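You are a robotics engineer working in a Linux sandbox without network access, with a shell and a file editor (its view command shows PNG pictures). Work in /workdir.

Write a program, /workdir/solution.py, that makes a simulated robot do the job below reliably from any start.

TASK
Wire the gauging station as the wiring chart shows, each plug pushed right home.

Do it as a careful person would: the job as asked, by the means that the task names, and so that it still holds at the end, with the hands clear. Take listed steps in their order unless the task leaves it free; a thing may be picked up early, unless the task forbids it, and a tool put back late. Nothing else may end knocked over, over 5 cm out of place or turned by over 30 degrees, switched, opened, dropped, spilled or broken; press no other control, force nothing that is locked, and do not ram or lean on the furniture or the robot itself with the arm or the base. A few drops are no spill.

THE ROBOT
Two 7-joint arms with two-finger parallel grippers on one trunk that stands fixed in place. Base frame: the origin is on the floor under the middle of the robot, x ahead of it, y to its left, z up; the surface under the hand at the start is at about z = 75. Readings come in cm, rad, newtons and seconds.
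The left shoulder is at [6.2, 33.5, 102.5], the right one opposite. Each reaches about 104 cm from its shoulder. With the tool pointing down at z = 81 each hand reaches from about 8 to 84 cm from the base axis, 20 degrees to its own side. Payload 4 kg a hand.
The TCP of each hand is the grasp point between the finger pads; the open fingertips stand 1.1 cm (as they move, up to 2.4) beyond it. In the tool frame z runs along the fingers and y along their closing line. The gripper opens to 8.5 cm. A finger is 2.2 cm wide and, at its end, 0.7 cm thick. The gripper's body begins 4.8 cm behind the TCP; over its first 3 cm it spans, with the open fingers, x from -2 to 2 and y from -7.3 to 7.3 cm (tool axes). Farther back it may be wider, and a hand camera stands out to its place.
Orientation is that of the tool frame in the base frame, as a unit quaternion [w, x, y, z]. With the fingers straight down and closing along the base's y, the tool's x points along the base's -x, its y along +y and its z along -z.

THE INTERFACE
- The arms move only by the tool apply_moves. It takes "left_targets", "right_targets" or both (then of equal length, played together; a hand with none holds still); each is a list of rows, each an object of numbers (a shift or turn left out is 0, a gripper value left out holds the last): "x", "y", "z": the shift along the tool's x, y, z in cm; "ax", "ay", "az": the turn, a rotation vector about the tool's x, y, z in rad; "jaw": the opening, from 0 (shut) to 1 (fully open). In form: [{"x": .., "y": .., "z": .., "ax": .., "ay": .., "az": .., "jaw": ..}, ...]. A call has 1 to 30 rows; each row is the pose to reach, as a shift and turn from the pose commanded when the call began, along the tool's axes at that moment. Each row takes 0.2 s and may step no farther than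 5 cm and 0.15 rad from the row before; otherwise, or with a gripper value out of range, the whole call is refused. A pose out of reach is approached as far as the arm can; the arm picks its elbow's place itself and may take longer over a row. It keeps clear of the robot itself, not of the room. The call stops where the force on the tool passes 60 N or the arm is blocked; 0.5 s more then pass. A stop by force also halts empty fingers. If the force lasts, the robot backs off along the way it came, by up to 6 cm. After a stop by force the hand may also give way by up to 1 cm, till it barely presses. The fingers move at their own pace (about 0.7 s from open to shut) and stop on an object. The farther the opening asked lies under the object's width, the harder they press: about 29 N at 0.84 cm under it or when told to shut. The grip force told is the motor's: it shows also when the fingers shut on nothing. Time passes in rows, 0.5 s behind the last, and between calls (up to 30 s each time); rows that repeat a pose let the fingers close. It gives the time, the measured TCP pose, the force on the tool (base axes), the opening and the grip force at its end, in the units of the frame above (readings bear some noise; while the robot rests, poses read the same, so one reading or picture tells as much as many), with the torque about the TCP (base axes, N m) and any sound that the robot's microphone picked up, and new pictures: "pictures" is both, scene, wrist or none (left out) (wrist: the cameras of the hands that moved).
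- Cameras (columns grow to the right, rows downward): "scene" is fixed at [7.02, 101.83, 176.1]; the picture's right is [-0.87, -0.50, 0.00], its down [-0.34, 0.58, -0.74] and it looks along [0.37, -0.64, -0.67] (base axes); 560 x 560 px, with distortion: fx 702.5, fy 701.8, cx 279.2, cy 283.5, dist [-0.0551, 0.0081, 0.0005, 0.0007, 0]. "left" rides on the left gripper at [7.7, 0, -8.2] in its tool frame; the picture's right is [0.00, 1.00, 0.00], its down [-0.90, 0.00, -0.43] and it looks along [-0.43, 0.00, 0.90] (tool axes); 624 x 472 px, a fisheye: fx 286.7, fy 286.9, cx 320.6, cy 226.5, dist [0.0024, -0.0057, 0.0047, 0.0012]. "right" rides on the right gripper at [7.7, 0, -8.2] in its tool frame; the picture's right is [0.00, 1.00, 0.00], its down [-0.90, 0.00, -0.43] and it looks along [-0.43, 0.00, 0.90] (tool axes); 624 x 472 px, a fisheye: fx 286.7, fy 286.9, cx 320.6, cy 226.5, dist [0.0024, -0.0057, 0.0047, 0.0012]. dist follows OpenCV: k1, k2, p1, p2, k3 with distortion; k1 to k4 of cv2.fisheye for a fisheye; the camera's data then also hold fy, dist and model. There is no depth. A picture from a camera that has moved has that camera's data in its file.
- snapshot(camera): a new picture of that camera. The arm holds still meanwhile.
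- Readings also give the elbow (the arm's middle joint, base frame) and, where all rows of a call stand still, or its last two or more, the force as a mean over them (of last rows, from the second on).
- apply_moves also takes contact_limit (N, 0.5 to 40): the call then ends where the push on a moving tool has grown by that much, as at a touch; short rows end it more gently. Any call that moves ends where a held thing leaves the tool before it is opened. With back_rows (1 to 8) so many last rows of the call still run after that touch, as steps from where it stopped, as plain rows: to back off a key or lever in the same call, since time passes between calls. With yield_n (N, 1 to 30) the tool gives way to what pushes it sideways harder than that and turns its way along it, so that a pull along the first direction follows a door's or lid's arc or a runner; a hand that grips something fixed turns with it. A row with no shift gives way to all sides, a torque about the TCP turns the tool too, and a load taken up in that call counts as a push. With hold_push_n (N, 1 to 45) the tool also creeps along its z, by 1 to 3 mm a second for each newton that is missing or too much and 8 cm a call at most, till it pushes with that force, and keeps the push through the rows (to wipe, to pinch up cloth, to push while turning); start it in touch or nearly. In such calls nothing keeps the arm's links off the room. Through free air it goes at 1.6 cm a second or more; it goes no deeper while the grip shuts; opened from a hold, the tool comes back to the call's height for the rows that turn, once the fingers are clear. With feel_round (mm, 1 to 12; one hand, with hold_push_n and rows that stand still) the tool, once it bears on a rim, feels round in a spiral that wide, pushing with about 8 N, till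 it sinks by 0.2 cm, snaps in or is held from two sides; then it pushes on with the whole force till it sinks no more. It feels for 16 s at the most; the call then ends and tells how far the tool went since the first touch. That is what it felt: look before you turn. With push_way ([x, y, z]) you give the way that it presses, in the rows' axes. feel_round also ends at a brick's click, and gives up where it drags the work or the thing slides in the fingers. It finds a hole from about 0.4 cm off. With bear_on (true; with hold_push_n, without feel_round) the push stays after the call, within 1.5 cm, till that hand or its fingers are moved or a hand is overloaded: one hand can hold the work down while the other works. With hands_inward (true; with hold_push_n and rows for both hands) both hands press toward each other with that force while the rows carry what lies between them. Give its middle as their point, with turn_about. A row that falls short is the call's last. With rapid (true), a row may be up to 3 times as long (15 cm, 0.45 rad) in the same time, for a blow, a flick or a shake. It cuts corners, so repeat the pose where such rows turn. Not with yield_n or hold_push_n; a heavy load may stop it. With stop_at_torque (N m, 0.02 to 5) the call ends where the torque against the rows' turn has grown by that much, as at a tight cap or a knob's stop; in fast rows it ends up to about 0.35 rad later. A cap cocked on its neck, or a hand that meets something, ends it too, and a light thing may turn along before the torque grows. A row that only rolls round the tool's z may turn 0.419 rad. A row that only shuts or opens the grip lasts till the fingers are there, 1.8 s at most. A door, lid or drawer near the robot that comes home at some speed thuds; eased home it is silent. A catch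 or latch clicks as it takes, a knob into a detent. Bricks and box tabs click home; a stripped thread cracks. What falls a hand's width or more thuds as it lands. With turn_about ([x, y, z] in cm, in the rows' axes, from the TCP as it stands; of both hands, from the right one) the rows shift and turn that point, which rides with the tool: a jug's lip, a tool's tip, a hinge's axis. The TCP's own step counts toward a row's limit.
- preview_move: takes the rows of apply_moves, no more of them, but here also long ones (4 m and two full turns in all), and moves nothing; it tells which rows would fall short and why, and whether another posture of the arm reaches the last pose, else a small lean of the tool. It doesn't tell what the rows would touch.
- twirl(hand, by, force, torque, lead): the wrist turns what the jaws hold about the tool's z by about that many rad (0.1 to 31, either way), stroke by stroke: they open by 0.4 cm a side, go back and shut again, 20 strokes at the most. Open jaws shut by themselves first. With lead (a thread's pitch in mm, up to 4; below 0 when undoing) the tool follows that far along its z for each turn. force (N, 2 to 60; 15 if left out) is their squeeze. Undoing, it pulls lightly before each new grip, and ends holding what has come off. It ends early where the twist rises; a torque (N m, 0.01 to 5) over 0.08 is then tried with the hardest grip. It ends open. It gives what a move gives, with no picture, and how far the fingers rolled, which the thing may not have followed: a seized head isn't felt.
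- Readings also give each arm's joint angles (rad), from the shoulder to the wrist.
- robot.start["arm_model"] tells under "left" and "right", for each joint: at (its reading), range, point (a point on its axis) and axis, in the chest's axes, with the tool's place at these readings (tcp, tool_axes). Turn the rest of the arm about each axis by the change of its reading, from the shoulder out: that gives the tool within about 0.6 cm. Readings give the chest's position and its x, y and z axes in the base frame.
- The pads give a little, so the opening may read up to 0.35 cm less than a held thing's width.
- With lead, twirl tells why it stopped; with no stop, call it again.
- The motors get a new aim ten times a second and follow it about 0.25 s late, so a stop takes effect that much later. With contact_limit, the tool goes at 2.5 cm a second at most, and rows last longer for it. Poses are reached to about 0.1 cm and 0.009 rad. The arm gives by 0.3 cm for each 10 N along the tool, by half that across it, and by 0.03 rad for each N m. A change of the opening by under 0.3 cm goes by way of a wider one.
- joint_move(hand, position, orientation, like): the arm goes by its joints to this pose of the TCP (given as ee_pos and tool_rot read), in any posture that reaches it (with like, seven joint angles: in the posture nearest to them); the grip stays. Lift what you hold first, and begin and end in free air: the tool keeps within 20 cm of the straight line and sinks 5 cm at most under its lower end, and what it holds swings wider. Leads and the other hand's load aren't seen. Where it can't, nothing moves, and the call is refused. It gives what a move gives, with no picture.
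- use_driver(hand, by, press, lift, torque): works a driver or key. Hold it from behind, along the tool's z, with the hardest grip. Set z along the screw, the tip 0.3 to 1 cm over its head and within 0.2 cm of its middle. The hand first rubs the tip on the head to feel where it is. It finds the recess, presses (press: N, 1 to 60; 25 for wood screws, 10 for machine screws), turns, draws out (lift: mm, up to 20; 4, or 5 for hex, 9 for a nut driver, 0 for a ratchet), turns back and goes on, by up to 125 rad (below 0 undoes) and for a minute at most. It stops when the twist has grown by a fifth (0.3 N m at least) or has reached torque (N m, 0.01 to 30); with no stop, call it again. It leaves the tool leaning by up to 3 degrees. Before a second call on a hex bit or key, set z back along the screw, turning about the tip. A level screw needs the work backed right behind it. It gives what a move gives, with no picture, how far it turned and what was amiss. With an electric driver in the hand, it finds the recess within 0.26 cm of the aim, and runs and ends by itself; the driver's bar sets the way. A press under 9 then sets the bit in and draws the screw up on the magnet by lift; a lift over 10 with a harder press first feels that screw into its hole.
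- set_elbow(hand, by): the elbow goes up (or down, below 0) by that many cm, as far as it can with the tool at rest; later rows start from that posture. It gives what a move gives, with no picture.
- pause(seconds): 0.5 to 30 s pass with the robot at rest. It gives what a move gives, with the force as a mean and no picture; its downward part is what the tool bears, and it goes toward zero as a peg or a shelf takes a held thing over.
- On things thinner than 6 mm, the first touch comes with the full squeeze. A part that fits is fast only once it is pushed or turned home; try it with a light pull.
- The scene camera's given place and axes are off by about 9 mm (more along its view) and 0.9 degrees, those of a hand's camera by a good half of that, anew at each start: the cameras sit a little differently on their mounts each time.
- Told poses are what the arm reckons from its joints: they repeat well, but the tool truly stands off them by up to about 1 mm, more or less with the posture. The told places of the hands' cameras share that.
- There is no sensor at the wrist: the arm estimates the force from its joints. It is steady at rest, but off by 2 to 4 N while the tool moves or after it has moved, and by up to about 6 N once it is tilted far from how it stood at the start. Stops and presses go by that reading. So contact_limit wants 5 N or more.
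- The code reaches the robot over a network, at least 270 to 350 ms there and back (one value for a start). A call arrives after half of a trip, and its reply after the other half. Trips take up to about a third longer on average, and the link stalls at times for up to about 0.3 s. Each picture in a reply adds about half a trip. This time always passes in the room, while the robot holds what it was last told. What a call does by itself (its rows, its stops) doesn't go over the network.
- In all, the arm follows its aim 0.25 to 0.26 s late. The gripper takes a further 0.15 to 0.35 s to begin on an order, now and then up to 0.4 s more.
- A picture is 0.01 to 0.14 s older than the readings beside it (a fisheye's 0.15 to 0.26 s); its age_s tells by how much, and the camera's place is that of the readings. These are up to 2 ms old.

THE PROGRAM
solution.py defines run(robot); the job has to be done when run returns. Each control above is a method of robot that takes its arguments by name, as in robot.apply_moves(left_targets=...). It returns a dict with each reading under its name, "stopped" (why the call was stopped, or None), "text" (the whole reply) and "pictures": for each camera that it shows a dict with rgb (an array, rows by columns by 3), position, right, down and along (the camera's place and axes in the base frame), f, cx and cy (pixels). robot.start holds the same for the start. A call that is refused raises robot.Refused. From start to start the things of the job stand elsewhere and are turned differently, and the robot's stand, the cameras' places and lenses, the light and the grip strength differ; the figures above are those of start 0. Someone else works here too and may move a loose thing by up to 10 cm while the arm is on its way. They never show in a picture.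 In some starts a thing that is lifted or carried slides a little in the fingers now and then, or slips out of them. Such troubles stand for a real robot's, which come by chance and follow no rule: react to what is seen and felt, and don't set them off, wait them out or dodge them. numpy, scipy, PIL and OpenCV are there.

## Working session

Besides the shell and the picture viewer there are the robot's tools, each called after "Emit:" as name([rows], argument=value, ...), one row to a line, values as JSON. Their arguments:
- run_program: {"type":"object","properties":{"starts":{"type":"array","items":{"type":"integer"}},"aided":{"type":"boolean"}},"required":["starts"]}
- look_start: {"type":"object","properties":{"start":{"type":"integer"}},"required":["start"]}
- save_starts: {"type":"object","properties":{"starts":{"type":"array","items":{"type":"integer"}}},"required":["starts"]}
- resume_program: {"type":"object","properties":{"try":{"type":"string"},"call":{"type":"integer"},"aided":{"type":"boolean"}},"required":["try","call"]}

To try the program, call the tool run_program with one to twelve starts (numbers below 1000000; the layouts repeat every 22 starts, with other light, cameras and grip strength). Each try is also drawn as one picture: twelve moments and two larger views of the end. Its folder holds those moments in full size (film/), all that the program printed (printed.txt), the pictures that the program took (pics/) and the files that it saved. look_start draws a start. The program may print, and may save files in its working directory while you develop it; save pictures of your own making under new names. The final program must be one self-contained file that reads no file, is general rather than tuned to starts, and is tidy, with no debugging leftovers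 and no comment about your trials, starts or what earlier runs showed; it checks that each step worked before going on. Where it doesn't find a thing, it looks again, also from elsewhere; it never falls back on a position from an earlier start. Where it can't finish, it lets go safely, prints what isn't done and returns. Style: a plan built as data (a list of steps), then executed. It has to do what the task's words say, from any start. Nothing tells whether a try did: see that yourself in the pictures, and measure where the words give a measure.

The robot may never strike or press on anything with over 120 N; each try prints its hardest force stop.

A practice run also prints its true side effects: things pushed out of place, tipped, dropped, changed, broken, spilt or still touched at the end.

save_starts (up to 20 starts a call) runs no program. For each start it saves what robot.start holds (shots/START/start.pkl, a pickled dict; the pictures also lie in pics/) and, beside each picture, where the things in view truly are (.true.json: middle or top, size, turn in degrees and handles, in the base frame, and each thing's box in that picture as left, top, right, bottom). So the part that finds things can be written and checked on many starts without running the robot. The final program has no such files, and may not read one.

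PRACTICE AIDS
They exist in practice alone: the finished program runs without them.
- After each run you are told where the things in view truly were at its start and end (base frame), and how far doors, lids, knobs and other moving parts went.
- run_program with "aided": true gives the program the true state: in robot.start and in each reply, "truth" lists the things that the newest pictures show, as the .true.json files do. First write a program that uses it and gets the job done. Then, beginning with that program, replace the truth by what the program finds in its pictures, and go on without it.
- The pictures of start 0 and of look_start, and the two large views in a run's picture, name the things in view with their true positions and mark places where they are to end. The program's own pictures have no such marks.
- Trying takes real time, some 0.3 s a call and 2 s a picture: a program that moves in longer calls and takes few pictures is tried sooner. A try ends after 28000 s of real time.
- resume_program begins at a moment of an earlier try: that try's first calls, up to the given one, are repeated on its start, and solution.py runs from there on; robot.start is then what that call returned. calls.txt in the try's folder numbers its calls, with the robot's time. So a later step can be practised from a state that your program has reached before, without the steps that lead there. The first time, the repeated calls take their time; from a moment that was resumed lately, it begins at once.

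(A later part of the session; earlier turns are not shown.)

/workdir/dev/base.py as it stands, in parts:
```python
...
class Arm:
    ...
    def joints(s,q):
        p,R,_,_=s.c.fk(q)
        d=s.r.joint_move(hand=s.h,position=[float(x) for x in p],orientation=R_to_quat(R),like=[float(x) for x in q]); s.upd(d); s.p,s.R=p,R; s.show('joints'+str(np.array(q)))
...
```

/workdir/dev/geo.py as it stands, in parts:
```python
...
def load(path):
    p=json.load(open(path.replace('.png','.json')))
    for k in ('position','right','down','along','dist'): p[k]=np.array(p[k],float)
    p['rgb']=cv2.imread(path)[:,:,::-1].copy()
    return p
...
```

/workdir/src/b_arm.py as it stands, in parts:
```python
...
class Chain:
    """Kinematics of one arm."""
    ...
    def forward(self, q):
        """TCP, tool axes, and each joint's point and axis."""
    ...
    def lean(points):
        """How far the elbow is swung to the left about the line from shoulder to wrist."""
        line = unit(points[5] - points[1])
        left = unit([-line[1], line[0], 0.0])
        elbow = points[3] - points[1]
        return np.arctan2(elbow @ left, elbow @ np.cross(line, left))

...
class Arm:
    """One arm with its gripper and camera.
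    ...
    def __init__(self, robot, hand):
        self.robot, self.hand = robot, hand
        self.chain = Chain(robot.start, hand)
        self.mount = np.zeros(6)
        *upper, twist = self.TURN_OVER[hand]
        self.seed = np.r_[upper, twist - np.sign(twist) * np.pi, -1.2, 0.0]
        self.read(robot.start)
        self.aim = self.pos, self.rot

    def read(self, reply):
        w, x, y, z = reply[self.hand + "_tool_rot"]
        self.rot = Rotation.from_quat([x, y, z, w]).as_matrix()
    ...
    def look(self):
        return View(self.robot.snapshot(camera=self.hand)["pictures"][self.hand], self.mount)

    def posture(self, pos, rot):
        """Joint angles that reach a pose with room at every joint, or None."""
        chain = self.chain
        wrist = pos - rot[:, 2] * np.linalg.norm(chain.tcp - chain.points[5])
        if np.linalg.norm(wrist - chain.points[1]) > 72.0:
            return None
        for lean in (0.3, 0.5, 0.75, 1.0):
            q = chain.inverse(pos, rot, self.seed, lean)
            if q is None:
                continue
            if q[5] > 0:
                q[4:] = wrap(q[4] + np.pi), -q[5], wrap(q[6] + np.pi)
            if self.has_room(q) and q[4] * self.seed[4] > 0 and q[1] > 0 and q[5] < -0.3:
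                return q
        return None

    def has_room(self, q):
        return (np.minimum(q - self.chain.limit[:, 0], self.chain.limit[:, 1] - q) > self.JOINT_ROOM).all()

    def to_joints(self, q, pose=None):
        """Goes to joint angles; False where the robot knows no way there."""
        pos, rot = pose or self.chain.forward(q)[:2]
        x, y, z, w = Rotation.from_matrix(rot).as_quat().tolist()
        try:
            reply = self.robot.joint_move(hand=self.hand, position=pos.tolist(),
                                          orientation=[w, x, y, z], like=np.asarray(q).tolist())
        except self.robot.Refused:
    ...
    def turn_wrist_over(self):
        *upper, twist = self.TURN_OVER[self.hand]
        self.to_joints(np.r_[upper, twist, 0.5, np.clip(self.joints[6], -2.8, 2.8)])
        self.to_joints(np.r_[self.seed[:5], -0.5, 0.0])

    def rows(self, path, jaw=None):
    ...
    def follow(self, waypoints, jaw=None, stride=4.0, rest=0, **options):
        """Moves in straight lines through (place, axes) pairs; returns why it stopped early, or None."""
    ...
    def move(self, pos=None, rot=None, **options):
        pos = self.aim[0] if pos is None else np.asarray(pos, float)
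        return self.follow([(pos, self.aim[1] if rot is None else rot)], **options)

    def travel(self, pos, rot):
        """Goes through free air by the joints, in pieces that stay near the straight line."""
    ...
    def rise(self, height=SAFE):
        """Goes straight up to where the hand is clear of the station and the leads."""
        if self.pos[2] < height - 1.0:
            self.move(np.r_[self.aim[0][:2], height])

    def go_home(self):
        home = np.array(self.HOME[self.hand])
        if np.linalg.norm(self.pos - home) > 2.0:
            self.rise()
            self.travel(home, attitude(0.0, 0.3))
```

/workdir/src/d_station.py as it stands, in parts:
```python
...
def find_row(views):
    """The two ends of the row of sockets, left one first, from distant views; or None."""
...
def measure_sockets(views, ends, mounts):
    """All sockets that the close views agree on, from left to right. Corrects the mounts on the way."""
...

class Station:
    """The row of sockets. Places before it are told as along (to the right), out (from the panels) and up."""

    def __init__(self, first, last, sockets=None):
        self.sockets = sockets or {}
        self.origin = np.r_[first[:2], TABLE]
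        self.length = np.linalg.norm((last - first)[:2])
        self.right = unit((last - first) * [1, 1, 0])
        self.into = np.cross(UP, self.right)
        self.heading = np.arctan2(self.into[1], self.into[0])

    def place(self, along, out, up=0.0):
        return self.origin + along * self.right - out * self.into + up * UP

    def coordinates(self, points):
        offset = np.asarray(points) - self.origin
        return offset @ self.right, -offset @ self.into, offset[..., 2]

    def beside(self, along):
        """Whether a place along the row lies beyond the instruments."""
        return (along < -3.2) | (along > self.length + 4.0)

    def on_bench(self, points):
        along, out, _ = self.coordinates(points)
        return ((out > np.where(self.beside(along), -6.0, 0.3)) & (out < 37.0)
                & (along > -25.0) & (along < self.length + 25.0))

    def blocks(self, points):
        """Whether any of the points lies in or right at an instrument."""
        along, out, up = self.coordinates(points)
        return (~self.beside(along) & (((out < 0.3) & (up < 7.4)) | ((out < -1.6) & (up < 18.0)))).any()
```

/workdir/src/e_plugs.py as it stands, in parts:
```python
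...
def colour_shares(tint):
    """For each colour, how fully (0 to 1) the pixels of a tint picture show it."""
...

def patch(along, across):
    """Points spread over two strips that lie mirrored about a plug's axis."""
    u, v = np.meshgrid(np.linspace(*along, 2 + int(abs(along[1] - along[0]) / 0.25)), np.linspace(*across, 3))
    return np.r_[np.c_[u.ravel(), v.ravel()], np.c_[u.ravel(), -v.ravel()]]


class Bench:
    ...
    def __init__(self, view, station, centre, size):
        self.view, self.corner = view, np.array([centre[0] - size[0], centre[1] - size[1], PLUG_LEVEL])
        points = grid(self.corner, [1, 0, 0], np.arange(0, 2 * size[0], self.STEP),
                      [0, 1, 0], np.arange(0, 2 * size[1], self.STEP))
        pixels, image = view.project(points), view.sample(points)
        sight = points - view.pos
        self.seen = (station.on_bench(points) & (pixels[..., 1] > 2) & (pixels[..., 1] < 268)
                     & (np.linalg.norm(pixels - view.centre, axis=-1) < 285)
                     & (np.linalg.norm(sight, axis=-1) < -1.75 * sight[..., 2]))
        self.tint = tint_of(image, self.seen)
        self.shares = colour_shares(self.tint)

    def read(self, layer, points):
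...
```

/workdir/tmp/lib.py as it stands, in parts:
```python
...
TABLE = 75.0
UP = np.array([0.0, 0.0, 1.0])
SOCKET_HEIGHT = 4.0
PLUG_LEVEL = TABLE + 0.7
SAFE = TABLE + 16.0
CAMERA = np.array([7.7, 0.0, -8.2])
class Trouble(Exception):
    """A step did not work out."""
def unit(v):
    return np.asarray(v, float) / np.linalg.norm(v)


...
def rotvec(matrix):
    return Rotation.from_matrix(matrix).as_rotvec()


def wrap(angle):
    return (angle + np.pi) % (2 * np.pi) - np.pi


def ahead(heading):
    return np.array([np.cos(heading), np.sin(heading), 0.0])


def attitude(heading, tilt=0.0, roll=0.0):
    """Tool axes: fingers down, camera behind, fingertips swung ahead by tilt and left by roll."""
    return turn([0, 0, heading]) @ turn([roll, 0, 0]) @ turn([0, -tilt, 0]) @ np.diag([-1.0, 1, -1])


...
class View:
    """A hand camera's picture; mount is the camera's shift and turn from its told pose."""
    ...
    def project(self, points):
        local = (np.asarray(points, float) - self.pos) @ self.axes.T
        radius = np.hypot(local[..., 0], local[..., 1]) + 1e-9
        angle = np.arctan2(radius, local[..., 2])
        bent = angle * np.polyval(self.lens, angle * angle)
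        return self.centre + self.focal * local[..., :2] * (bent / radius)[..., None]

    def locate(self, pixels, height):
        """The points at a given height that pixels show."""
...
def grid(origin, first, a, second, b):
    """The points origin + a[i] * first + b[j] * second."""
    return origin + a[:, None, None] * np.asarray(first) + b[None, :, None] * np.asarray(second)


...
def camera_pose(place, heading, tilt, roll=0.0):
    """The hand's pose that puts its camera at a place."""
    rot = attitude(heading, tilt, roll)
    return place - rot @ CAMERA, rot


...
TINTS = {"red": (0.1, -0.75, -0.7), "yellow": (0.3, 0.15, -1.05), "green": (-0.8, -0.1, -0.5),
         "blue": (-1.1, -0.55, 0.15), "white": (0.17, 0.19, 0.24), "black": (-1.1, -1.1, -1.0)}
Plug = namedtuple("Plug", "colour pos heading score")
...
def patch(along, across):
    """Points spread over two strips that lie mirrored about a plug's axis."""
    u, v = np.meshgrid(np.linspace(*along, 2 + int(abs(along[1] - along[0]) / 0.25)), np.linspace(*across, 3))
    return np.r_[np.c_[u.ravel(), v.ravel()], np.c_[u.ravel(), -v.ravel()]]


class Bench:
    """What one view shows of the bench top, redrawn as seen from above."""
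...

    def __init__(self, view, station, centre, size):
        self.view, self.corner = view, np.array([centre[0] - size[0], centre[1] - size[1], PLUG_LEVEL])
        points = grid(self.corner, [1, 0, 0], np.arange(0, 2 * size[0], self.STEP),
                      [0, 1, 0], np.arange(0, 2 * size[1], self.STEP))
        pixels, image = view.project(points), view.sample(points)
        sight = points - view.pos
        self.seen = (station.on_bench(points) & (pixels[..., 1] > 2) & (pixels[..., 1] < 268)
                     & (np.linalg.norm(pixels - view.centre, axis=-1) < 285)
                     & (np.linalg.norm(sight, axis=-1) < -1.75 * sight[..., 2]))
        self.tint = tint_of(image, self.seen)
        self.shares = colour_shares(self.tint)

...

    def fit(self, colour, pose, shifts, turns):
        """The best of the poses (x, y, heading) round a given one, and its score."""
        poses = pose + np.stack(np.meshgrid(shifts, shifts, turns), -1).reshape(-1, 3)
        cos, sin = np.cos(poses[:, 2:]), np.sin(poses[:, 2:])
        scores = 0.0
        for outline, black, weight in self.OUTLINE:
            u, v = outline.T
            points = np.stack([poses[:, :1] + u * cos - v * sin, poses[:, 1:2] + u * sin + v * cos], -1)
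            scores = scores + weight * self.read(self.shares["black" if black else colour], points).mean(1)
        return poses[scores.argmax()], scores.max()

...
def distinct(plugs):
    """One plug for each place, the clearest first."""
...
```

View /workdir/tmp/a.png

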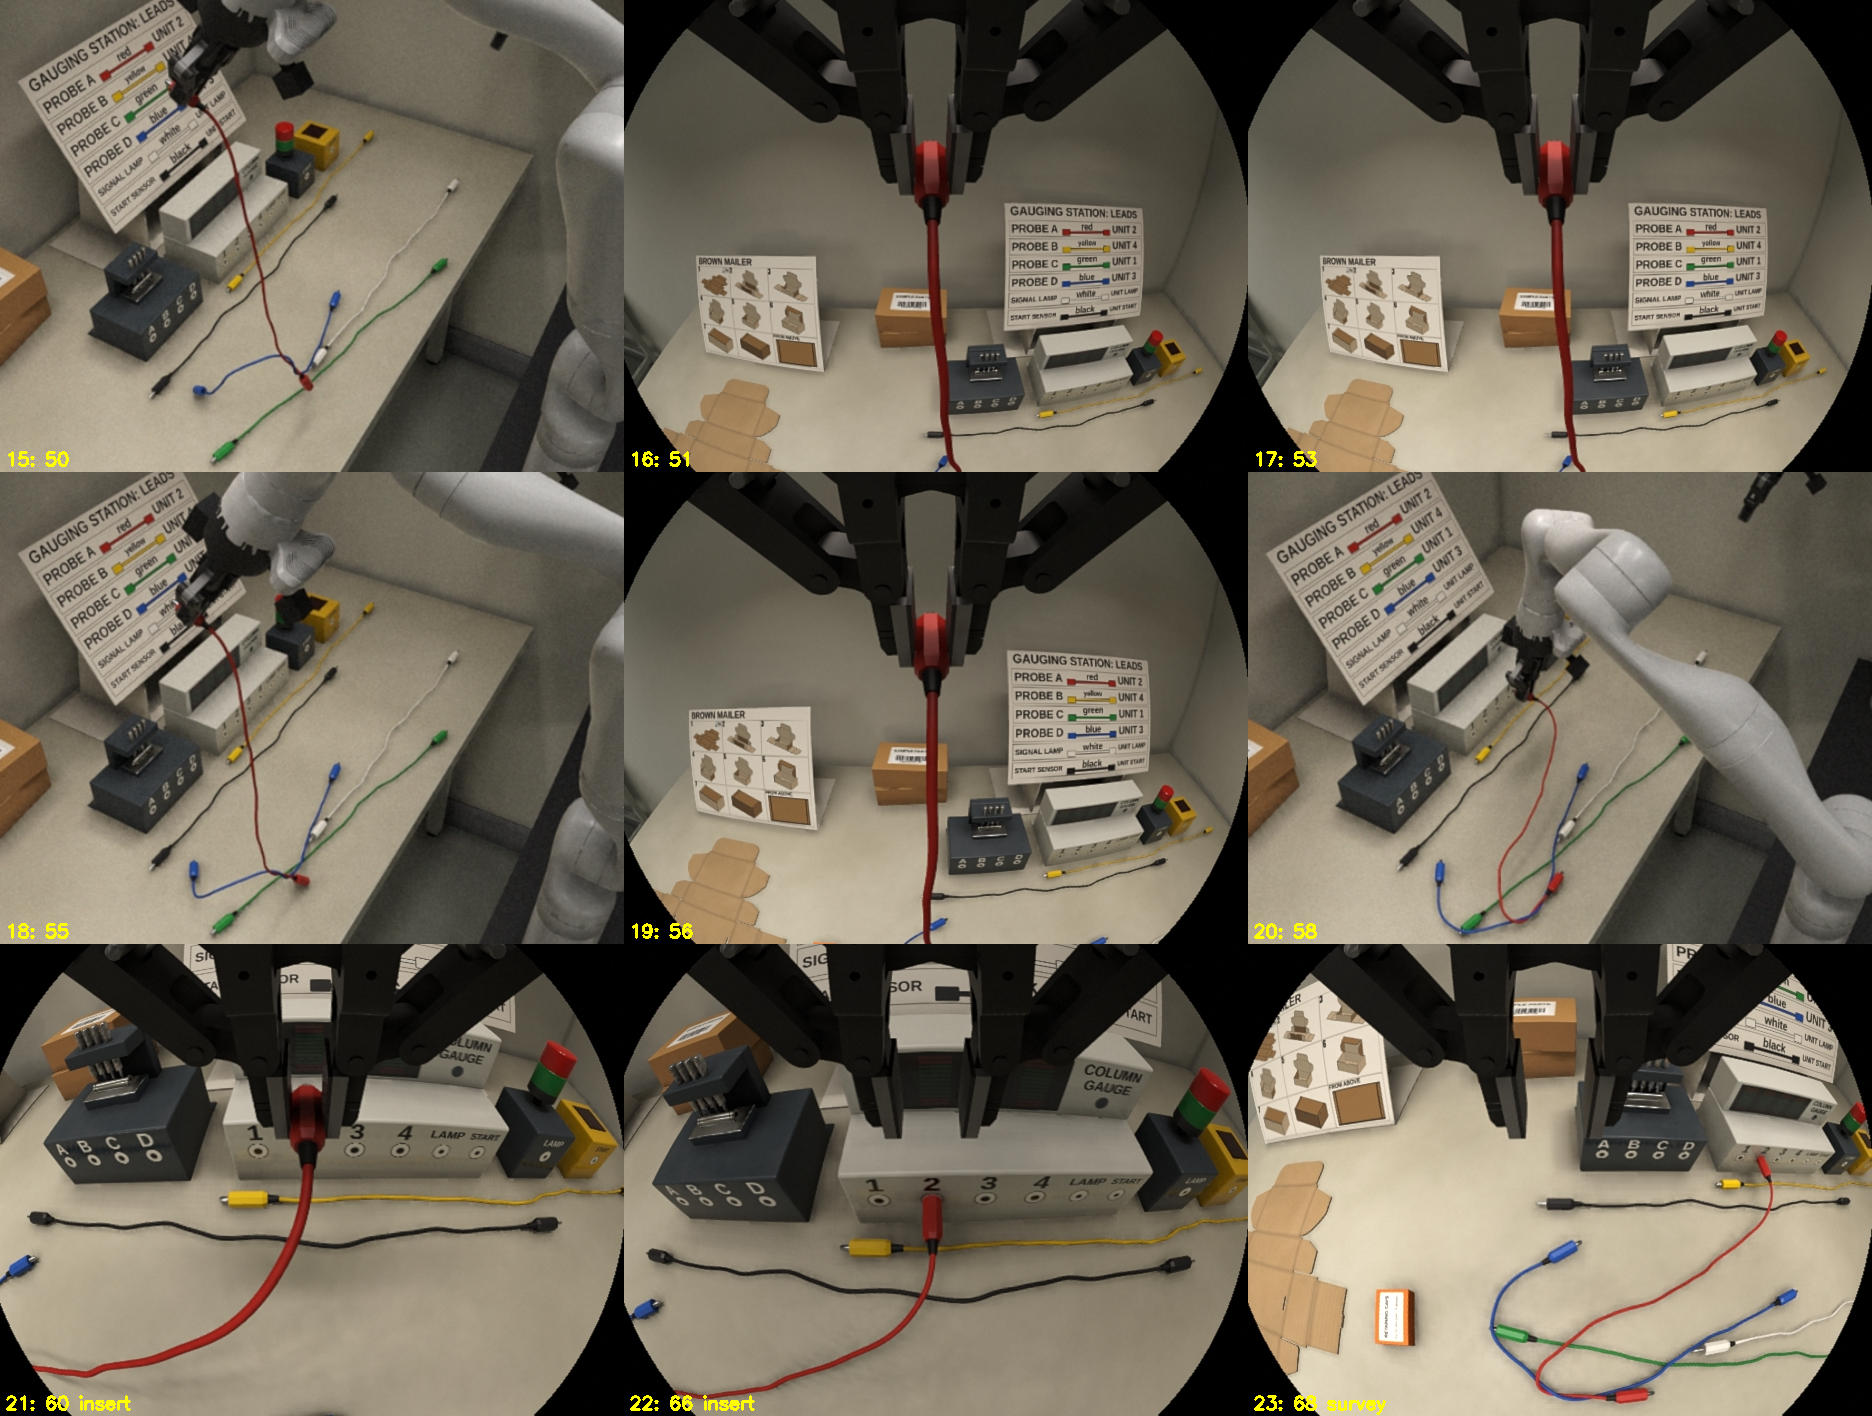

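```bash
cd /workdir; python - <<'EOF'
import re
s=open('src/b_arm.py').read()
s=s.replace('''            if self.has_room(q) and q[4] * self.seed[4] > 0 and q[1] > 0 and q[5] < -0.3:
                return q
        return None

    def has_room(self, q):
        return (np.minimum(q - self.chain.limit[:, 0], self.chain.limit[:, 1] - q) > self.JOINT_ROOM).all()
''','''            if self.has_room(q) and q[4] * self.seed[4] > 0 and q[1] > 0 and q[5] < -0.3:
                return q
        return None

    def has_room(self, q):
        """Whether the joints keep off their stops, and the elbow off the robot's mast."""
        low, high = self.chain.limit.T
        elbow = self.chain.forward(q)[2][3]
        return (np.minimum(q - low, high - q) > self.JOINT_ROOM).all() and np.hypot(elbow[0] + 5, elbow[1]) > 18

    def reaches(self, pos, rot):
        """Whether the hand can come down to a pose from the safe height."""
        return all(self.posture(p, rot) is not None for p in (pos, np.r_[pos[:2], max(pos[2], SAFE)]))
''')
s=s.replace('''        self.to_joints(np.r_[upper, twist, 0.5, np.clip(self.joints[6], -2.8, 2.8)])
        self.to_joints(np.r_[self.seed[:5], -0.5, 0.0])
''','''        for q in (np.r_[upper, twist, 0.5, np.clip(self.joints[6], -2.8, 2.8)], np.r_[self.seed[:5], -0.5, 0.0]):
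            if not self.to_joints(q):
                raise Trouble(f"the {self.hand} wrist could not be turned over")
''')
s=s.replace('''        self.aim = self.pos, self.rot

    def read(''','''        self.aim = self.pos, self.rot
        self.held = None

    def read(''')
open('src/b_arm.py','w').write(s)

s=open('src/d_station.py').read()
s=s[:s.index('class Station:')]+'''class Station:
    """The row of sockets. Places before it are told as along (to the right), out (from the panels) and up."""

    def __init__(self, first, last, sockets=None):
        self.sockets = sockets or {}
        self.seated = {}
        self.origin = np.r_[first[:2], TABLE]
        self.length = np.linalg.norm((last - first)[:2])
        self.right = unit((last - first) * [1, 1, 0])
        self.into = np.cross(UP, self.right)
        self.heading = np.arctan2(self.into[1], self.into[0])

    def place(self, along, out, up=0.0):
        return self.origin + along * self.right - out * self.into + up * UP

    def coordinates(self, points):
        offset = np.asarray(points) - self.origin
        return offset @ self.right, -offset @ self.into, offset[..., 2]

    def seat(self, name):
        """The middle of a plug that is right home in a socket."""
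        return self.sockets[name] - 1.7 * self.into

    def beside(self, along):
        """Whether a place along the row lies beyond the instruments."""
        return (along < -3.2) | (along > self.length + 4.0)

    def on_bench(self, points):
        along, out, _ = self.coordinates(points)
        return ((out > np.where(self.beside(along), -6.0, 0.3)) & (out < 37.0)
                & (along > -25.0) & (along < self.length + 25.0))

    def blocks(self, points):
        """Whether any of the points lies in or right at an instrument or a seated plug."""
        along, out, up = self.coordinates(points)
        solid = ~self.beside(along) & (((out < 0.3) & (up < 7.4)) | ((out < -1.6) & (up < 18.0)))
        for name in self.seated:
            solid |= (np.abs(along - self.coordinates(self.sockets[name])[0]) < 1.2) & (out < 5.5) & (up < 5.2)
        return solid.any()


'''
open('src/d_station.py','w').write(s)

s=open('src/e_plugs.py').read()
s=s.replace('''    def __init__(self, view, station, centre, size):
        self.view, self.corner = view, np.array([centre[0] - size[0], centre[1] - size[1], PLUG_LEVEL])''','''    def __init__(self, view, station, centre, size, level=PLUG_LEVEL):
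        self.view, self.corner = view, np.array([centre[0] - size[0], centre[1] - size[1], level])''')
s=s.replace('''    def fit(self, colour''','''    def strangers(self, plug, along, across):
        """How clearly (0 to 1) another lead shows on two strips that lie mirrored about a plug's axis."""
        u, v = patch(along, across).T
        points = plug.pos + np.outer(u, ahead(plug.heading)) + np.outer(v, ahead(plug.heading + np.pi / 2))
        return max(np.sort(self.read(share, points[None]).ravel())[-3:].mean()
                   for colour, share in self.shares.items() if colour != plug.colour)

    def room(self, points, own):
        """The distance from each of the points to the nearest thing on the bench, but for one lead."""
        taken = (np.abs(self.tint).max(-1) > 0.16) & (cv2.dilate(self.shares[own], np.ones((9, 9))) < 0.5)
        free = self.seen & ~ndimage.binary_opening(taken, np.ones((2, 2)))
        return self.read(ndimage.distance_transform_edt(free).astype(np.float32), points) * self.STEP

    def fit(self, colour''')
open('src/e_plugs.py','w').write(s)
EOF
cat > src/g_job.py <<'EOF'
# ---------------------------------------------------------------- the work

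Lead = namedtuple("Lead", "colour sockets")
Grasp = namedtuple("Grasp", "arm plug backwards")
Held = namedtuple("Held", "colour offset backwards")
TILT = 0.2
OPEN = 2.6
LEAD_LENGTH = 55.0


def fingers_at(point, heading, clear, tilt=TILT):
    """The hand's pose with the fingertips over a point, their lowest corner that clear of the bench."""
    rot = attitude(heading, tilt)
    return np.r_[point[:2], TABLE + clear + 1.1 * np.sin(tilt)] - 2.4 * rot[:, 2], rot


def grasp_pose(plug, backwards=False, clear=0.15, shift=0.0):
    return fingers_at(plug.pos + (shift - 0.25) * ahead(plug.heading), plug.heading + np.pi * backwards, clear)


def hand_outline(pos, rot, jaw):
    """Points on the outside of the fingers, the gripper's body and its camera."""
    z = np.linspace(-12.0, 2.4, 25)
    half = np.interp(z, [-6.5, -2.2, -1.8, 1.4, 2.4], np.r_[7.1, jaw / 2 + np.array([3.4, 1.3, 1.3, 0.7])])
    deep = np.interp(z, [-12.0, -7.8, -4.8, -1.8], [4.0, 2.0, 2.0, 1.1])
    signs = np.stack(np.meshgrid(*[[-1, 0, 1]] * 3), -1).reshape(-1, 3)
    body = [np.c_[x * deep, y * half, z] for x, y, _ in signs[::3]]
    return pos + np.vstack(body + [CAMERA + 2.2 * signs]) @ rot.T


class Wiring:
    """The robot at the station: what it knows, and the steps that it can take."""
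    # Hand, and the camera's place as a share of the row's length and as cm out from the panels.
    LOOKOUTS = [("left", 0.12, 22.0), ("right", 0.9, 22.0), ("left", 0.4, 16.0), ("right", 0.68, 16.0),
                ("left", -0.12, 26.0), ("right", 1.1, 26.0)]
    SOCKETS = ["probe A", "probe B", "probe C", "probe D", "unit 1", "unit 2", "unit 3", "unit 4",
               "unit lamp", "unit start", "signal lamp", "start sensor"]

    def __init__(self, robot):
        self.arms = {hand: Arm(robot, hand) for hand in ("left", "right")}
        self.active = "left"
        self.station = None
        self.benches, self.loose = [], []

    def call_up(self, hand):
        """Sends the other arm out of the way and returns this one, raised."""
        for arm in self.arms.values():
            if arm.hand != hand:
                arm.go_home()
        self.active = hand
        self.arms[hand].rise()
        return self.arms[hand]

    # ------------------------------------------------------------ looking

    def find_station(self):
        views = []
        for arm, y in zip(self.arms.values(), (27.0, -22.0)):
            arm.turn_wrist_over()
            arm.travel(*camera_pose(np.array([35.0, y, 112.0]), 0.0, 0.35))
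            views.append(arm.look())
        ends = find_row(views)
        if ends is None:
            raise Trouble("no row of sockets is in sight")
        row, views = Station(*ends), []
        for hand, side in (("left", 1), ("right", -1)):
            arm = self.call_up(hand)
            for share, yaw, dip, roll in ((0.2, -0.55, 0.72, 0.0), (0.05, 0.0, 0.9, 0.0), (0.2, 0.0, 0.8, -0.3),
                                          (0.42, 0.0, 0.75, 0.3), (0.3, 0.55, 0.72, 0.0)):
                heading = row.heading + side * yaw
                target = row.place((0.5 - side * (0.5 - share)) * row.length, 0.0, SOCKET_HEIGHT)
                sight = ahead(heading) * np.cos(dip) - UP * np.sin(dip)
                arm.travel(*camera_pose(target - 24.0 * sight, heading, np.pi / 2 - dip - 0.4, side * roll))
                views.append(arm.look())
        sockets = measure_sockets(views, ends, [arm.mount for arm in self.arms.values()])
        if len(sockets) != len(self.SOCKETS):
            raise Trouble(f"{len(sockets)} sockets are in sight, not {len(self.SOCKETS)}")
        self.station = Station(sockets[0], sockets[-1], dict(zip(self.SOCKETS, sockets)))

    def survey(self, enough):
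        """Looks the bench over for loose plugs, from one place after another till enough() holds."""
        station, self.benches, self.loose = self.station, [], []
        lookouts = sorted(self.LOOKOUTS[:2], key=lambda lookout: lookout[0] != self.active) + self.LOOKOUTS[2:]
        for hand, share, out in lookouts:
            arm, along = self.call_up(hand), share * station.length
            pose = camera_pose(station.place(along, out, 33.0), station.heading, 0.1)
            if arm.posture(*pose) is None:
                continue
            arm.travel(*pose)
            view = arm.look()
            self.benches.append(Bench(view, station, station.place(along, 16.0), (22.0, 38.0)))
            seated = [view.locate(view.project(station.seat(name)), PLUG_LEVEL) for name in station.seated]
            for colour in TINTS:
                self.loose += [plug for plug in self.benches[-1].plugs(colour)
                               if all(np.linalg.norm(plug.pos - place) > 2.5 for place in seated)]
            if enough():
                break

    def plugs(self, colour, floor=0.0):
        """The loose plugs of a colour that the last survey showed, the clearest first."""
        count = 2 - list(self.station.seated.values()).count(colour)
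        return distinct([plug for plug in self.loose if plug.colour == colour and plug.score > floor])[:count]

    # ------------------------------------------------------------ choosing

    def fits(self, arm, pos, rot, jaw=OPEN):
        return not self.station.blocks(hand_outline(pos, rot, jaw)) and arm.reaches(pos, rot)

    def crowded(self, plug):
        """Whether another plug lies where the fingers have to go."""
        for colour in TINTS:
            for other in self.plugs(colour, 0.7):
                body = other.pos - plug.pos + np.outer(np.linspace(-1.5, 1.5, 7), ahead(other.heading))
                u, v = np.abs(body @ ahead(plug.heading)), np.abs(body @ ahead(plug.heading + np.pi / 2))
                if other is not plug and ((u < 1.6) & (v < 2.6)).any():
                    return True
        return False

    def grasps(self, plug):
        """The ways to take hold of a plug where it lies."""
        if plug is None or self.crowded(plug):
            return []
        return [Grasp(arm, plug, backwards) for backwards in (False, True) for arm in self.arms.values()
                if self.fits(arm, *grasp_pose(plug, backwards))]

    def before_socket(self, arm, name, offset=np.array([0.0, 0.0, 2.0])):
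        """The hand's pose with a plug, held at that offset, just before a socket; None if out of reach."""
        for roll in (0.0, 0.2, 0.35):
            rot = attitude(self.station.heading, TILT, roll if arm.hand == "right" else -roll)
            pos = self.station.seat(name) - 2.1 * self.station.into - rot @ offset
            if arm.reaches(pos, rot) and arm.reaches(pos + self.station.into * 2.5, rot):
                return pos, rot
        return None

    def anchor(self, colour):
        """The socket that holds one plug of a lead, or None."""
        return next((self.station.sockets[name] for name, seated in self.station.seated.items()
                     if seated == colour), None)

    # ------------------------------------------------------------ handling

    def lower(self, arm, pos):
        """Goes straight down to a place near the bench; returns how far above it something was touched."""
        arm.move(pos + 3.0 * UP)
        touched = (arm.move(pos + 0.8 * UP, stride=0.5, contact_limit=8)
                   or arm.move(pos, stride=0.12, contact_limit=6))
        if not touched:
            return 0.0
        arm.move(arm.pos + 0.1 * UP)
        return arm.aim[0][2] - pos[2]

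    def hover(self, grasp):
        """Brings the open fingers over a plug and finds it anew from there. Returns it and the view of it."""
        arm, plug, backwards = grasp
        for _ in range(4):
            pos, rot = grasp_pose(plug, backwards)
            if not self.fits(arm, pos + 0.3 * UP - 0.3 * self.station.into, rot):
                break
            if np.linalg.norm((pos - arm.pos)[:2]) > 5.0 or np.linalg.norm(rotvec(arm.rot.T @ rot)) > 0.3:
                arm.rise()
                arm.travel(np.r_[pos[:2], SAFE], rot)
            arm.move(pos + 6.0 * UP, rot, jaw=OPEN, rest=2)
            bench = Bench(arm.look(), self.station, plug.pos, (12.0, 12.0))
            seen = next(iter(bench.plugs(plug.colour)), None)
            print('hover', seen and (seen.pos - plug.pos, round(wrap(seen.heading - plug.heading), 2), round(seen.score, 2)))
            if seen is None:
                break
            if np.linalg.norm(seen.pos - plug.pos) < 1.0 and abs(wrap(seen.heading - plug.heading)) < 0.2:
                return seen, bench
            plug = seen
        raise Trouble(f"the {plug.colour} plug is not where it can be taken")

    def comb(self, grasp):
        """Runs the open fingers along a plug, which pushes off a cable that lies across it."""
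        arm, plug, backwards = grasp
        for begin, end in ((-3.0, 4.0), (3.5, -3.5), (-3.0, 2.0)):
            poses = [grasp_pose(plug, backwards, 0.45, shift) for shift in (begin, end)]
            if all(self.fits(arm, *pose) for pose in poses):
                arm.move(poses[0][0] + 6.0 * UP, poses[0][1])
                high = self.lower(arm, poses[0][0])
                arm.move(poses[1][0] + high * UP, stride=0.5, contact_limit=10)
                arm.move(arm.aim[0] + 6.0 * UP)
                return

    def pick(self, grasp):
        arm = self.call_up(grasp.arm.hand)
        plug, bench = self.hover(grasp)
        print('cover', round(bench.strangers(plug, (-1.5, 1.5), (0.0, 0.3)), 2), 'beside', round(bench.strangers(plug, (-1.6, 1.2), (0.9, 1.4)), 2),
              round(bench.strangers(plug, (-1.6, 1.2), (1.5, 2.1)), 2))
        for _ in range(2):
            if bench.strangers(plug, (-1.5, 1.5), (0.0, 0.3)) > 0.5:
                self.comb(grasp._replace(plug=plug))
                plug, bench = self.hover(grasp._replace(plug=plug))
                print('combed', round(bench.strangers(plug, (-1.5, 1.5), (0.0, 0.3)), 2))
        clear = 0.45 if bench.strangers(plug, (-1.6, 1.2), (0.9, 1.4)) > 0.5 else 0.15
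        pos, rot = grasp_pose(plug, grasp.backwards, clear)
        arm.move(pos + 5.0 * UP, rot)
        high = self.lower(arm, pos)
        if clear + high > 0.75:
            raise Trouble(f"something keeps the fingers off the {plug.colour} plug")
        arm.move(jaw=0.0, rest=3)
        print('closed', clear, round(high, 2), arm.width)
        if not 1.25 < arm.width < 1.52:
            arm.move(jaw=OPEN, rest=3)
            raise Trouble(f"the fingers did not get the {plug.colour} plug alone")
        arm.held = Held(plug.colour, arm.rot.T @ (plug.pos - arm.pos) * [1, 0, 1], grasp.backwards)
        anchor, lifted = self.anchor(plug.colour), np.r_[pos[:2], SAFE]
        if anchor is not None and np.linalg.norm(lifted - anchor) > 42.0:
            lifted += unit((anchor - lifted) * [1, 1, 0]) * (np.linalg.norm(lifted - anchor) - 42.0)
        arm.follow([(arm.aim[0] + 2.5 * UP, rot), (lifted, rot)], stride=2.0)
        self.check_hold(arm)

    @staticmethod
    def check_hold(arm):
        if not 1.2 < arm.width < 1.6:
            raise Trouble(f"the {arm.held.colour} plug slipped out of the fingers")

    def rake(self, plug):
        """Draws a plug away from the panels with the shut fingers."""
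        station = self.station
        along, out, _ = station.coordinates(plug.pos)
        for shift in (0.0, -1.0, 1.0, -2.0, 2.0):
            pos, rot = fingers_at(station.place(along + shift, max(out - 2.3, 1.45)), station.heading, 0.45, 0.25)
            for hand in sorted(self.arms, reverse=bool(pos[1] < 0)):
                if self.fits(self.arms[hand], pos, rot, 0.0):
                    arm = self.call_up(hand)
                    arm.travel(np.r_[pos[:2], SAFE] - 2.0 * station.into, rot)
                    arm.move(pos + 8.0 * UP, jaw=0.0, rest=3)
                    high = self.lower(arm, pos)
                    print('rake', round(out, 1), round(high, 2))
                    arm.move(arm.aim[0] - max(10.0 - out, 5.0) * station.into, stride=0.5, contact_limit=12)
                    arm.move(arm.aim[0] + 0.5 * station.into + 3.0 * UP)
                    return
        raise Trouble(f"the {plug.colour} plug lies where the fingers cannot get at it")

    def tow(self, arm, other):
        """Pulls a lead by the held plug till its other one comes out into the open."""
        station = self.station
        along = np.clip(station.coordinates(arm.pos)[0], -8.0, station.length + 10.0)
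        for out in (30.0, 26.0, 22.0, 18.0):
            pos = station.place(along, out)
            span = np.linalg.norm((pos - other.pos)[:2]) if other else 0.0
            pos[2] += np.sqrt(np.clip((LEAD_LENGTH + 16.0) ** 2 - span ** 2, 18.0 ** 2, 60.0 ** 2))
            for tilt in (TILT, 0.6, 0.9):
                if arm.posture(pos, attitude(station.heading, tilt)) is not None:
                    print('tow', np.array(station.coordinates(pos)), tilt)
                    arm.travel(pos, attitude(station.heading, tilt))
                    self.check_hold(arm)
                    return

    def lay_down(self, arm, name=None):
        """Lays the held plug on a free place, if it can be one from where it can go into the named socket."""
        station, held = self.station, arm.held
        places = grid(station.place(0.0, 0.0, PLUG_LEVEL - TABLE), station.right,
                      np.arange(-10.0, station.length + 12.0, 1.5), -station.into, np.arange(11.0, 31.0, 1.5))
        room = np.max([bench.room(places, held.colour) for bench in self.benches], axis=0)
        wish = station.seat(name) - 20.0 * station.into if name else arm.pos
        cost = 0.08 * np.linalg.norm(places - wish, axis=-1) - np.minimum(room, 3.5)
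        if (anchor := self.anchor(held.colour)) is not None:
            cost += 100.0 * (np.linalg.norm(places - anchor, axis=-1) > 42.0)
        takers = [a for a in self.arms.values() if name is None or self.before_socket(a, name)]
        for place in places.reshape(-1, 3)[np.argsort(cost.ravel())[:400]]:
            for heading in station.heading + np.array([0.0, 1.3, -1.3]):
                plug = Plug(held.colour, place, heading, 1.0)
                rot = attitude(heading + np.pi * held.backwards, TILT)
                pos = place + 0.1 * UP - rot @ held.offset
                if self.fits(arm, pos, rot) and any(self.fits(a, *grasp_pose(plug)) for a in takers):
                    print('lay down', np.array(station.coordinates(place)), round(heading, 1))
                    arm.travel(np.r_[pos[:2], SAFE], rot)
                    self.lower(arm, pos)
                    return self.release(arm)
        raise Trouble(f"there is no free place for the {held.colour} plug")

    @staticmethod
    def release(arm):
        arm.held = None
        arm.move(jaw=2.5, rest=3)
        arm.move(arm.aim[0] + 4.0 * UP, stride=1.5)
        arm.rise()

    def insert(self, arm, name):
        station, colour = self.station, arm.held.colour
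        pos, rot = self.before_socket(arm, name, arm.held.offset)
        arm.travel(np.r_[pos[:2], SAFE] - 3.0 * station.into, rot)
        arm.look()
        self.check_hold(arm)
        arm.move(pos + 5.5 * UP, stride=2.0)
        if arm.move(pos, stride=0.5, contact_limit=8):
            raise Trouble(f"something is in the way before {name}")
        for lift in (0.0, 0.5, -0.5):
            arm.move(pos + lift * UP, rot)
            arm.move(rest=2, hold_push_n=20, feel_round=5, push_way=(rot.T @ station.into).tolist())
            home = "snap" in arm.text
            print('insert', name, home, arm.pos + arm.rot @ arm.held.offset - station.seat(name))
            if home or arm.move(arm.pos - 2.0 * station.into, stride=0.1, contact_limit=7):
                if not home:
                    arm.move(rest=2, hold_push_n=25, push_way=(rot.T @ station.into).tolist())
                station.seated[name] = colour
                return self.release(arm)
            self.check_hold(arm)
        raise Trouble(f"the {colour} plug did not go into {name}")

    def recover(self):
        """Frees the hands after trouble: a plug that is still held is laid down."""
        arm = self.arms[self.active]
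        if arm.held is None or arm.width < 1.0:
            return self.release(arm)
        arm.move(arm.pos - 1.5 * self.station.into + 1.0 * UP)
        arm.rise()
        self.lay_down(arm)

    # ------------------------------------------------------------ steps

    def plug_in(self, lead, failures):
        """Puts one more plug of a lead into its socket, or else brings it to a better place."""
        station = self.station
        empty = [name for name in self.SOCKETS if name in lead.sockets and name not in station.seated]
        self.survey(lambda: len(self.plugs(lead.colour, 0.72)) == len(empty))
        plugs = sorted(self.plugs(lead.colour), key=lambda plug: -plug.pos[1])
        print(lead.colour, empty, [(np.array(station.coordinates(p.pos)[:2]).round(1).tolist(), round(float(p.heading), 1), round(float(p.score), 2)) for p in plugs])
        if not plugs:
            raise Trouble(f"no loose {lead.colour} plug is in sight")
        if len(plugs) == 2:
            choices = sorted(zip(plugs, empty, plugs[::-1]), reverse=failures % 2 == 1,
                             key=lambda choice: np.linalg.norm(station.sockets[choice[1]] - choice[2].pos))
        else:
            name = min(empty, key=lambda name: np.linalg.norm(station.sockets[name] - plugs[0].pos))
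            choices = [(plugs[0], name, None)]
        for plug, name, other in choices:
            if grasps := self.grasps(plug):
                break
        else:
            return self.rake(max(plugs, key=lambda plug: station.coordinates(plug.pos)[1]))
        grasps.sort(key=lambda grasp: (grasp.arm.hand == "left") != (plug.pos[1] + station.sockets[name][1] > 0))
        direct = [grasp for grasp in grasps if not grasp.backwards and self.before_socket(grasp.arm, name)]
        grasp = (direct or grasps)[0]
        self.pick(grasp)
        if len(empty) == 2 and not self.grasps(other):
            self.tow(grasp.arm, other)
        if direct:
            self.insert(grasp.arm, name)
        else:
            self.lay_down(grasp.arm, name)

    def wire(self, lead):
        failures = 0
        for _ in range(8):
            if all(name in self.station.seated for name in lead.sockets) or failures == 3:
                return
            try:
                self.plug_in(lead, failures)
            except Trouble as trouble:
                print(trouble)
                failures += 1
                self.recover()

    def inspect(self):
        station = self.station
        for hand, share in (("left", 0.1), ("left", 0.42), ("right", 0.6), ("right", 0.9)):
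            arm = self.call_up(hand)
            pose = camera_pose(station.place(share * station.length, 12.0, 28.0), station.heading, 0.1)
            if arm.posture(*pose) is not None:
                arm.travel(*pose)
                arm.look()


CHART = [Lead("red", ("probe A", "unit 2")), Lead("yellow", ("probe B", "unit 4")), Lead("green", ("probe C", "unit 1")),
         Lead("blue", ("probe D", "unit 3")), Lead("white", ("signal lamp", "unit lamp")),
         Lead("black", ("start sensor", "unit start"))]


def run(robot):
    job = Wiring(robot)
    job.find_station()
    keep(job)
    job.survey(lambda: len(job.benches) == 2)
    leads = sorted(CHART, key=lambda lead: min([job.station.coordinates(p.pos)[1] for p in job.plugs(lead.colour)] + [99]))
    for lead in leads * 2:
        job.wire(lead)
    job.inspect()
    for arm in job.arms.values():
        arm.go_home()
    print("NOT DONE:", [name for name in job.SOCKETS if name not in job.station.seated])
EOF
cat > dev/wrap.py <<'EOF'


# ---- development logging
import pickle as _pickle
np.set_printoptions(precision=2, suppress=True, linewidth=200, legacy='1.25')
_JOB = []
def keep(job): _JOB.append(job)
class _Spy:
    def __init__(s, r):
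        s._r = r; s.start = r.start; s.Refused = r.Refused; s.n = 0; s.f = open('trace.txt', 'w'); s.pics = []
        s.chain = {h: Chain(r.start, h) for h in ('left', 'right')}
    def __getattr__(s, name):
        def call(**kw):
            import traceback
            who = '>'.join(f.name for f in traceback.extract_stack()[:-1] if f.filename.endswith('solution.py') and f.name not in ('run', '_run', '<module>', 'follow', 'move', 'look', 'wire', 'plug_in', 'to_joints'))
            try: d = getattr(s._r, name)(**kw)
            except s.Refused as e:
                print('REFUSED', name, e, who, file=s.f, flush=True); raise
            s.n += 1
            if name == 'snapshot':
                p = d['pictures'][kw['camera']]
                s.pics.append(dict(p, name=f'{s.n} ' + who[-45:], n=s.n, hand=kw['camera'], truth=d.get('truth'), state=s.last if hasattr(s, 'last') else None,
                                   seated=dict(_JOB[0].station.seated) if _JOB and _JOB[0].station else {}))
                print(s.n, 'pic', len(s.pics) - 1, kw['camera'], who, file=s.f, flush=True)
            elif 'left_ee_pos' in d:
                s.last = {k: v for k, v in d.items() if k not in ('pictures', 'text')}
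                hs = [h for h in ('left', 'right') if h + '_targets' in kw or kw.get('hand') == h]
                ex = [l[:150] for l in d['text'].split('\n') if not l.startswith(('left_', 'right_', 'chest', 't:', 'left joints', 'right joints', 'stops so'))]
                for h in hs:
                    q = d[h + '_joint angles']
                    print(s.n, d['t'], name[:5], h, np.array(d[h + '_ee_pos']), 'F', np.array(d[h + '_wrist_force']), 'w', d[h + '_gripper_width'],
                          'lean %.2f' % Chain.lean(s.chain[h].forward(q)[2]), 'ey %.0f' % d[h + '_elbow'][1], who, ex or '', file=s.f, flush=True)
            return d
        return call
_run = run
def run(robot):
    spy = _Spy(robot)
    import builtins
    def _p(*a, **k):
        if 'file' in k: return builtins.print(*a, **k)
        builtins.print('##', *a, file=spy.f, flush=True)
        if a and (isinstance(a[0], Exception) or str(a[0]).lower().startswith(('not done', 'done'))): builtins.print(*a, **k)
    globals()['print'] = _p
    try: _run(spy)
    finally:
        _pickle.dump(spy.pics, open('log.pkl', 'wb'))
        if _JOB and _JOB[0].station:
            _pickle.dump((_JOB[0].station.sockets, {h: a.mount for h, a in _JOB[0].arms.items()}), open('cal.pkl', 'wb'))
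EOF
cat > build.sh <<'EOF'
cd /workdir; cat src/[a-g]_*.py > tmp/lib.py; cat tmp/lib.py dev/wrap.py > solution.py; python -m pyflakes solution.py 2>/dev/null; python -c "import ast;ast.parse(open('solution.py').read())"
EOF
sh build.sh; tail -c 300 src/e_plugs.py; cat tmp/t5.py
```

```text
turn distinct(plugs)


def distinct(plugs):
    """One plug for each place, the clearest first."""
    kept = []
    for plug in sorted(plugs, key=lambda plug: -plug.score):
        if all(np.linalg.norm(plug.pos - other.pos) > 2.0 for other in kept):
            kept.append(plug)
    return kept


import sys,pickle,time,glob,json
exec(open('tmp/lib.py').read())
FLOOR=0.3
np.set_printoptions(precision=2,suppress=True,linewidth=200)
cal=pickle.load(open('tmp/cal.pkl','rb'))
class St:
    def __init__(s,S): s.S=S
    def on_bench(s,p): return (p[...,0]<s.S[:,0].mean()-0.3)&(p[...,0]>s.S[:,0].mean()-37)&(p[...,1]<s.S[0,1]+18)&(p[...,1]>s.S[-1,1]-25)
ims=[]
for st in range(22):
    if st==16: continue
    L=pickle.load(open(glob.glob(f'runs/01[01]_start{st}/log.pkl')[0],'rb'))
    S,M,fx,A=cal[st]; T={}
    for f in glob.glob(f'shots/{st}/pics/*.true.json'):
        for t in json.load(open(f))['things']:
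            if 'plug' in t['name']: T[tuple(t['centre'])]=t['name'].split()[0]
    t0=time.time()
    B=[Bench(View(L[i],M[L[i]['hand']]),St(S),[fx-19,A-u],(20,36)) for i,u in ((13,7),(14,59))]
    out=''
    for c in TINTS:
        P=distinct([p for b in B for p in b.plugs(c)])
        out+=f' {c[:3]}:'
        for p in P:
            e=[np.linalg.norm(p.pos[:2]-np.array(k[:2])-(0.18 if c not in('white','black') else -0.18)*ahead(p.heading)[:2]) for k,n in T.items() if n==c]
            out+=f' {p.score:.2f}/{min(e) if e else 0:.1f}'+('!' if np.sin(p.heading)*(p.pos[1]-np.mean([q.pos[1] for q in P[:2]]))<0 else '')
    print(st,f'{time.time()-t0:.1f}',out)
```

```bash
cd /workdir; cat > tmp/t9.py <<'EOF'
import sys,pickle,time,glob,json
exec(open('tmp/lib.py').read())
np.set_printoptions(precision=2,suppress=True,linewidth=200,legacy='1.25')
cal=pickle.load(open('tmp/cal.pkl','rb'))
def parts(b,p):
    o=[]
    for outline,black,w in b.OUTLINE:
        u,v=outline.T
        pts=p.pos+np.outer(u,ahead(p.heading))+np.outer(v,ahead(p.heading+np.pi/2))
        o.append(b.read(b.shares['black' if black else p.colour],pts[None]).mean())
    return np.array(o)
for st in (0,1,3):
    L=pickle.load(open(f'runs/012_start{st}/log.pkl','rb'))
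    S,M,fx,A=cal[st]; sta=Station(S[0],S[-1])
    for i in (28,):
        b=Bench(View(L[i],M['left']),sta,sta.place(7,16),(22,38))
        for c in TINTS:
            for p in b.plugs(c):
                print(st,c,np.array(sta.coordinates(p.pos)[:2]),'%.2f'%p.score,parts(b,p),'cover %.2f side %.2f'%(b.strangers(p,(-1.5,1.5),(0,.3)),b.strangers(p,(-1.6,1.2),(.9,1.4))), b.read(b.tint,p.pos[None,None])[0,0])
EOF
python tmp/t9.py
```

```text
0 yellow [20.25  2.6 ] 0.79 [0.98 0.97 0.99 0.06 0.03 0.01 0.24 0.04 0.69 0.  ] cover 0.00 side 0.12 [ 0.28  0.13 -1.89]
0 yellow [-22.63  21.76] 0.64 [0.99 1.   1.   0.25 0.01 0.91 0.   0.   1.   0.  ] cover 0.33 side 1.00 [-0.59 -1.3  -2.11]
0 yellow [-22.99  18.86] 0.64 [0.99 0.98 1.   0.21 0.11 0.91 0.   0.   1.   0.  ] cover 0.36 side 1.00 [-0.6  -1.35 -2.22]
0 green [-10.73  20.92] 0.96 [0.97 0.96 1.   0.   0.03 0.   0.99 0.08 0.95 0.  ] cover 0.00 side 0.12 [-0.85 -0.14 -0.57]
0 blue [21.12 21.5 ] 0.94 [0.97 0.94 0.99 0.   0.01 0.   0.97 0.2  0.92 0.  ] cover 0.00 side 0.22 [-0.96 -0.5   0.2 ]
0 blue [-5.83  8.2 ] 0.60 [0.72 0.29 0.97 0.13 0.36 0.   0.83 0.02 0.86 0.  ] cover 1.00 side 1.00 [-1.33 -0.77  0.01]
0 white [-24.43  21.62] 0.79 [0.88 1.   0.95 0.   0.   0.01 0.   0.06 1.   0.  ] cover 0.00 side 1.00 [0.34 0.38 0.46]
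0 white [12.43 24.43] 0.77 [0.84 0.81 0.79 0.   0.02 0.   0.96 0.1  0.4  0.  ] cover 0.00 side 0.99 [0.27 0.29 0.38]
0 black [-5.19  5.4 ] 0.80 [1.   1.   1.   0.11 0.04 0.17 0.99 0.07 0.21 0.  ] cover 0.00 side 0.99 [-1.31 -1.25 -1.2 ]
1 yellow [14.16  7.01] 0.87 [0.97 0.95 0.96 0.01 0.   0.   0.55 0.06 0.83 0.  ] cover 0.00 side 0.15 [ 0.19  0.05 -1.49]
1 yellow [-22.86  21.6 ] 0.65 [0.99 0.99 1.   0.21 0.03 0.9  0.   0.   1.   0.  ] cover 0.43 side 1.00 [-0.51 -1.27 -2.21]
1 blue [11.6  15.56] 0.88 [0.98 0.98 0.97 0.02 0.   0.   0.79 0.41 0.86 0.  ] cover 0.00 side 1.00 [-0.78 -0.45  0.14]
1 white [ 6.09 24.75] 0.85 [0.84 0.85 0.83 0.   0.04 0.   0.98 0.02 0.81 0.  ] cover 0.00 side 0.10 [0.29 0.31 0.39]
1 white [-24.51  21.45] 0.62 [0.59 0.98 0.61 0.   0.   0.   0.   0.01 0.97 0.  ] cover 0.05 side 1.00 [0.34 0.36 0.43]
1 black [-6.2  16.73] 0.97 [0.99 1.   1.   0.   0.02 0.07 1.   0.07 0.95 0.  ] cover 0.00 side 0.00 [-0.92 -0.91 -0.8 ]
3 yellow [12.4  9.8] 0.88 [0.96 0.94 0.95 0.   0.   0.   0.7  0.06 0.73 0.  ] cover 0.00 side 0.15 [ 0.23  0.1  -1.29]
3 yellow [-22.9   21.65] 0.69 [0.99 1.   1.   0.15 0.02 0.86 0.   0.   1.   0.  ] cover 0.40 side 1.00 [-0.56 -1.35 -2.37]
3 yellow [-23.25  18.9 ] 0.68 [0.98 0.97 1.   0.13 0.13 0.82 0.   0.   1.   0.  ] cover 0.42 side 1.00 [-0.54 -1.3  -2.24]
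3 blue [ 3.4 16.4] 0.71 [0.87 0.94 0.57 0.   0.   0.   0.01 0.11 0.86 0.  ] cover 0.00 side 1.00 [-0.79 -0.46  0.15]
3 white [-24.55  21.55] 0.61 [0.57 0.97 0.59 0.   0.   0.   0.   0.01 0.99 0.  ] cover 0.02 side 1.00 [0.37 0.39 0.46]
3 black [-10.4   3. ] 0.93 [0.99 0.97 1.   0.05 0.05 0.14 0.99 0.03 0.94 0.  ] cover 0.00 side 0.00 [-1.25 -1.22 -1.14]
3 black [43.45  4.25] 0.81 [0.85 0.83 0.75 0.05 0.   0.03 0.83 0.   0.84 0.  ] cover 0.00 side 0.00 [-1.23 -1.23 -1.11]
```

```bash
cd /workdir; python - <<'EOF'
s=open('src/e_plugs.py').read()
s=s.replace('''        self.shares = colour_shares(self.tint)
''','''        self.shares = colour_shares(self.tint * ~bulky(self.tint, 1.8 / self.STEP)[..., None])
''')
s=s.replace('''def patch(along''','''def bulky(tint, radius):
    """The pixels of things too broad to be leads."""
    marked = ndimage.binary_closing(np.abs(tint).max(-1) > 0.27, iterations=2)
    cores = ndimage.distance_transform_edt(marked) > radius
    return ndimage.distance_transform_edt(~cores) < 1.5 * radius if cores.any() else cores


def patch(along''')
open('src/e_plugs.py','w').write(s)
EOF
sh build.sh; python tmp/t9.py | cut -c1-40
```

```text
0 yellow [20.25  2.6 ] 0.79 [0.98 0.97 0
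0 green [-10.73  20.92] 0.96 [0.97 0.96 
0 blue [21.12 21.5 ] 0.94 [0.97 0.94 0.9
0 white [12.43 24.43] 0.77 [0.84 0.81 0.
1 yellow [14.16  7.01] 0.87 [0.97 0.95 0
1 blue [11.6  15.56] 0.88 [0.98 0.98 0.9
1 white [ 6.09 24.75] 0.85 [0.84 0.85 0.
1 black [-6.2  16.73] 0.97 [0.99 1.   1.
3 yellow [12.4  9.8] 0.88 [0.96 0.94 0.9
3 blue [ 3.4 16.4] 0.71 [0.87 0.94 0.57 
3 black [-10.4   3. ] 0.93 [0.99 0.97 1.
3 black [43.45  4.25] 0.81 [0.85 0.83 0.
```

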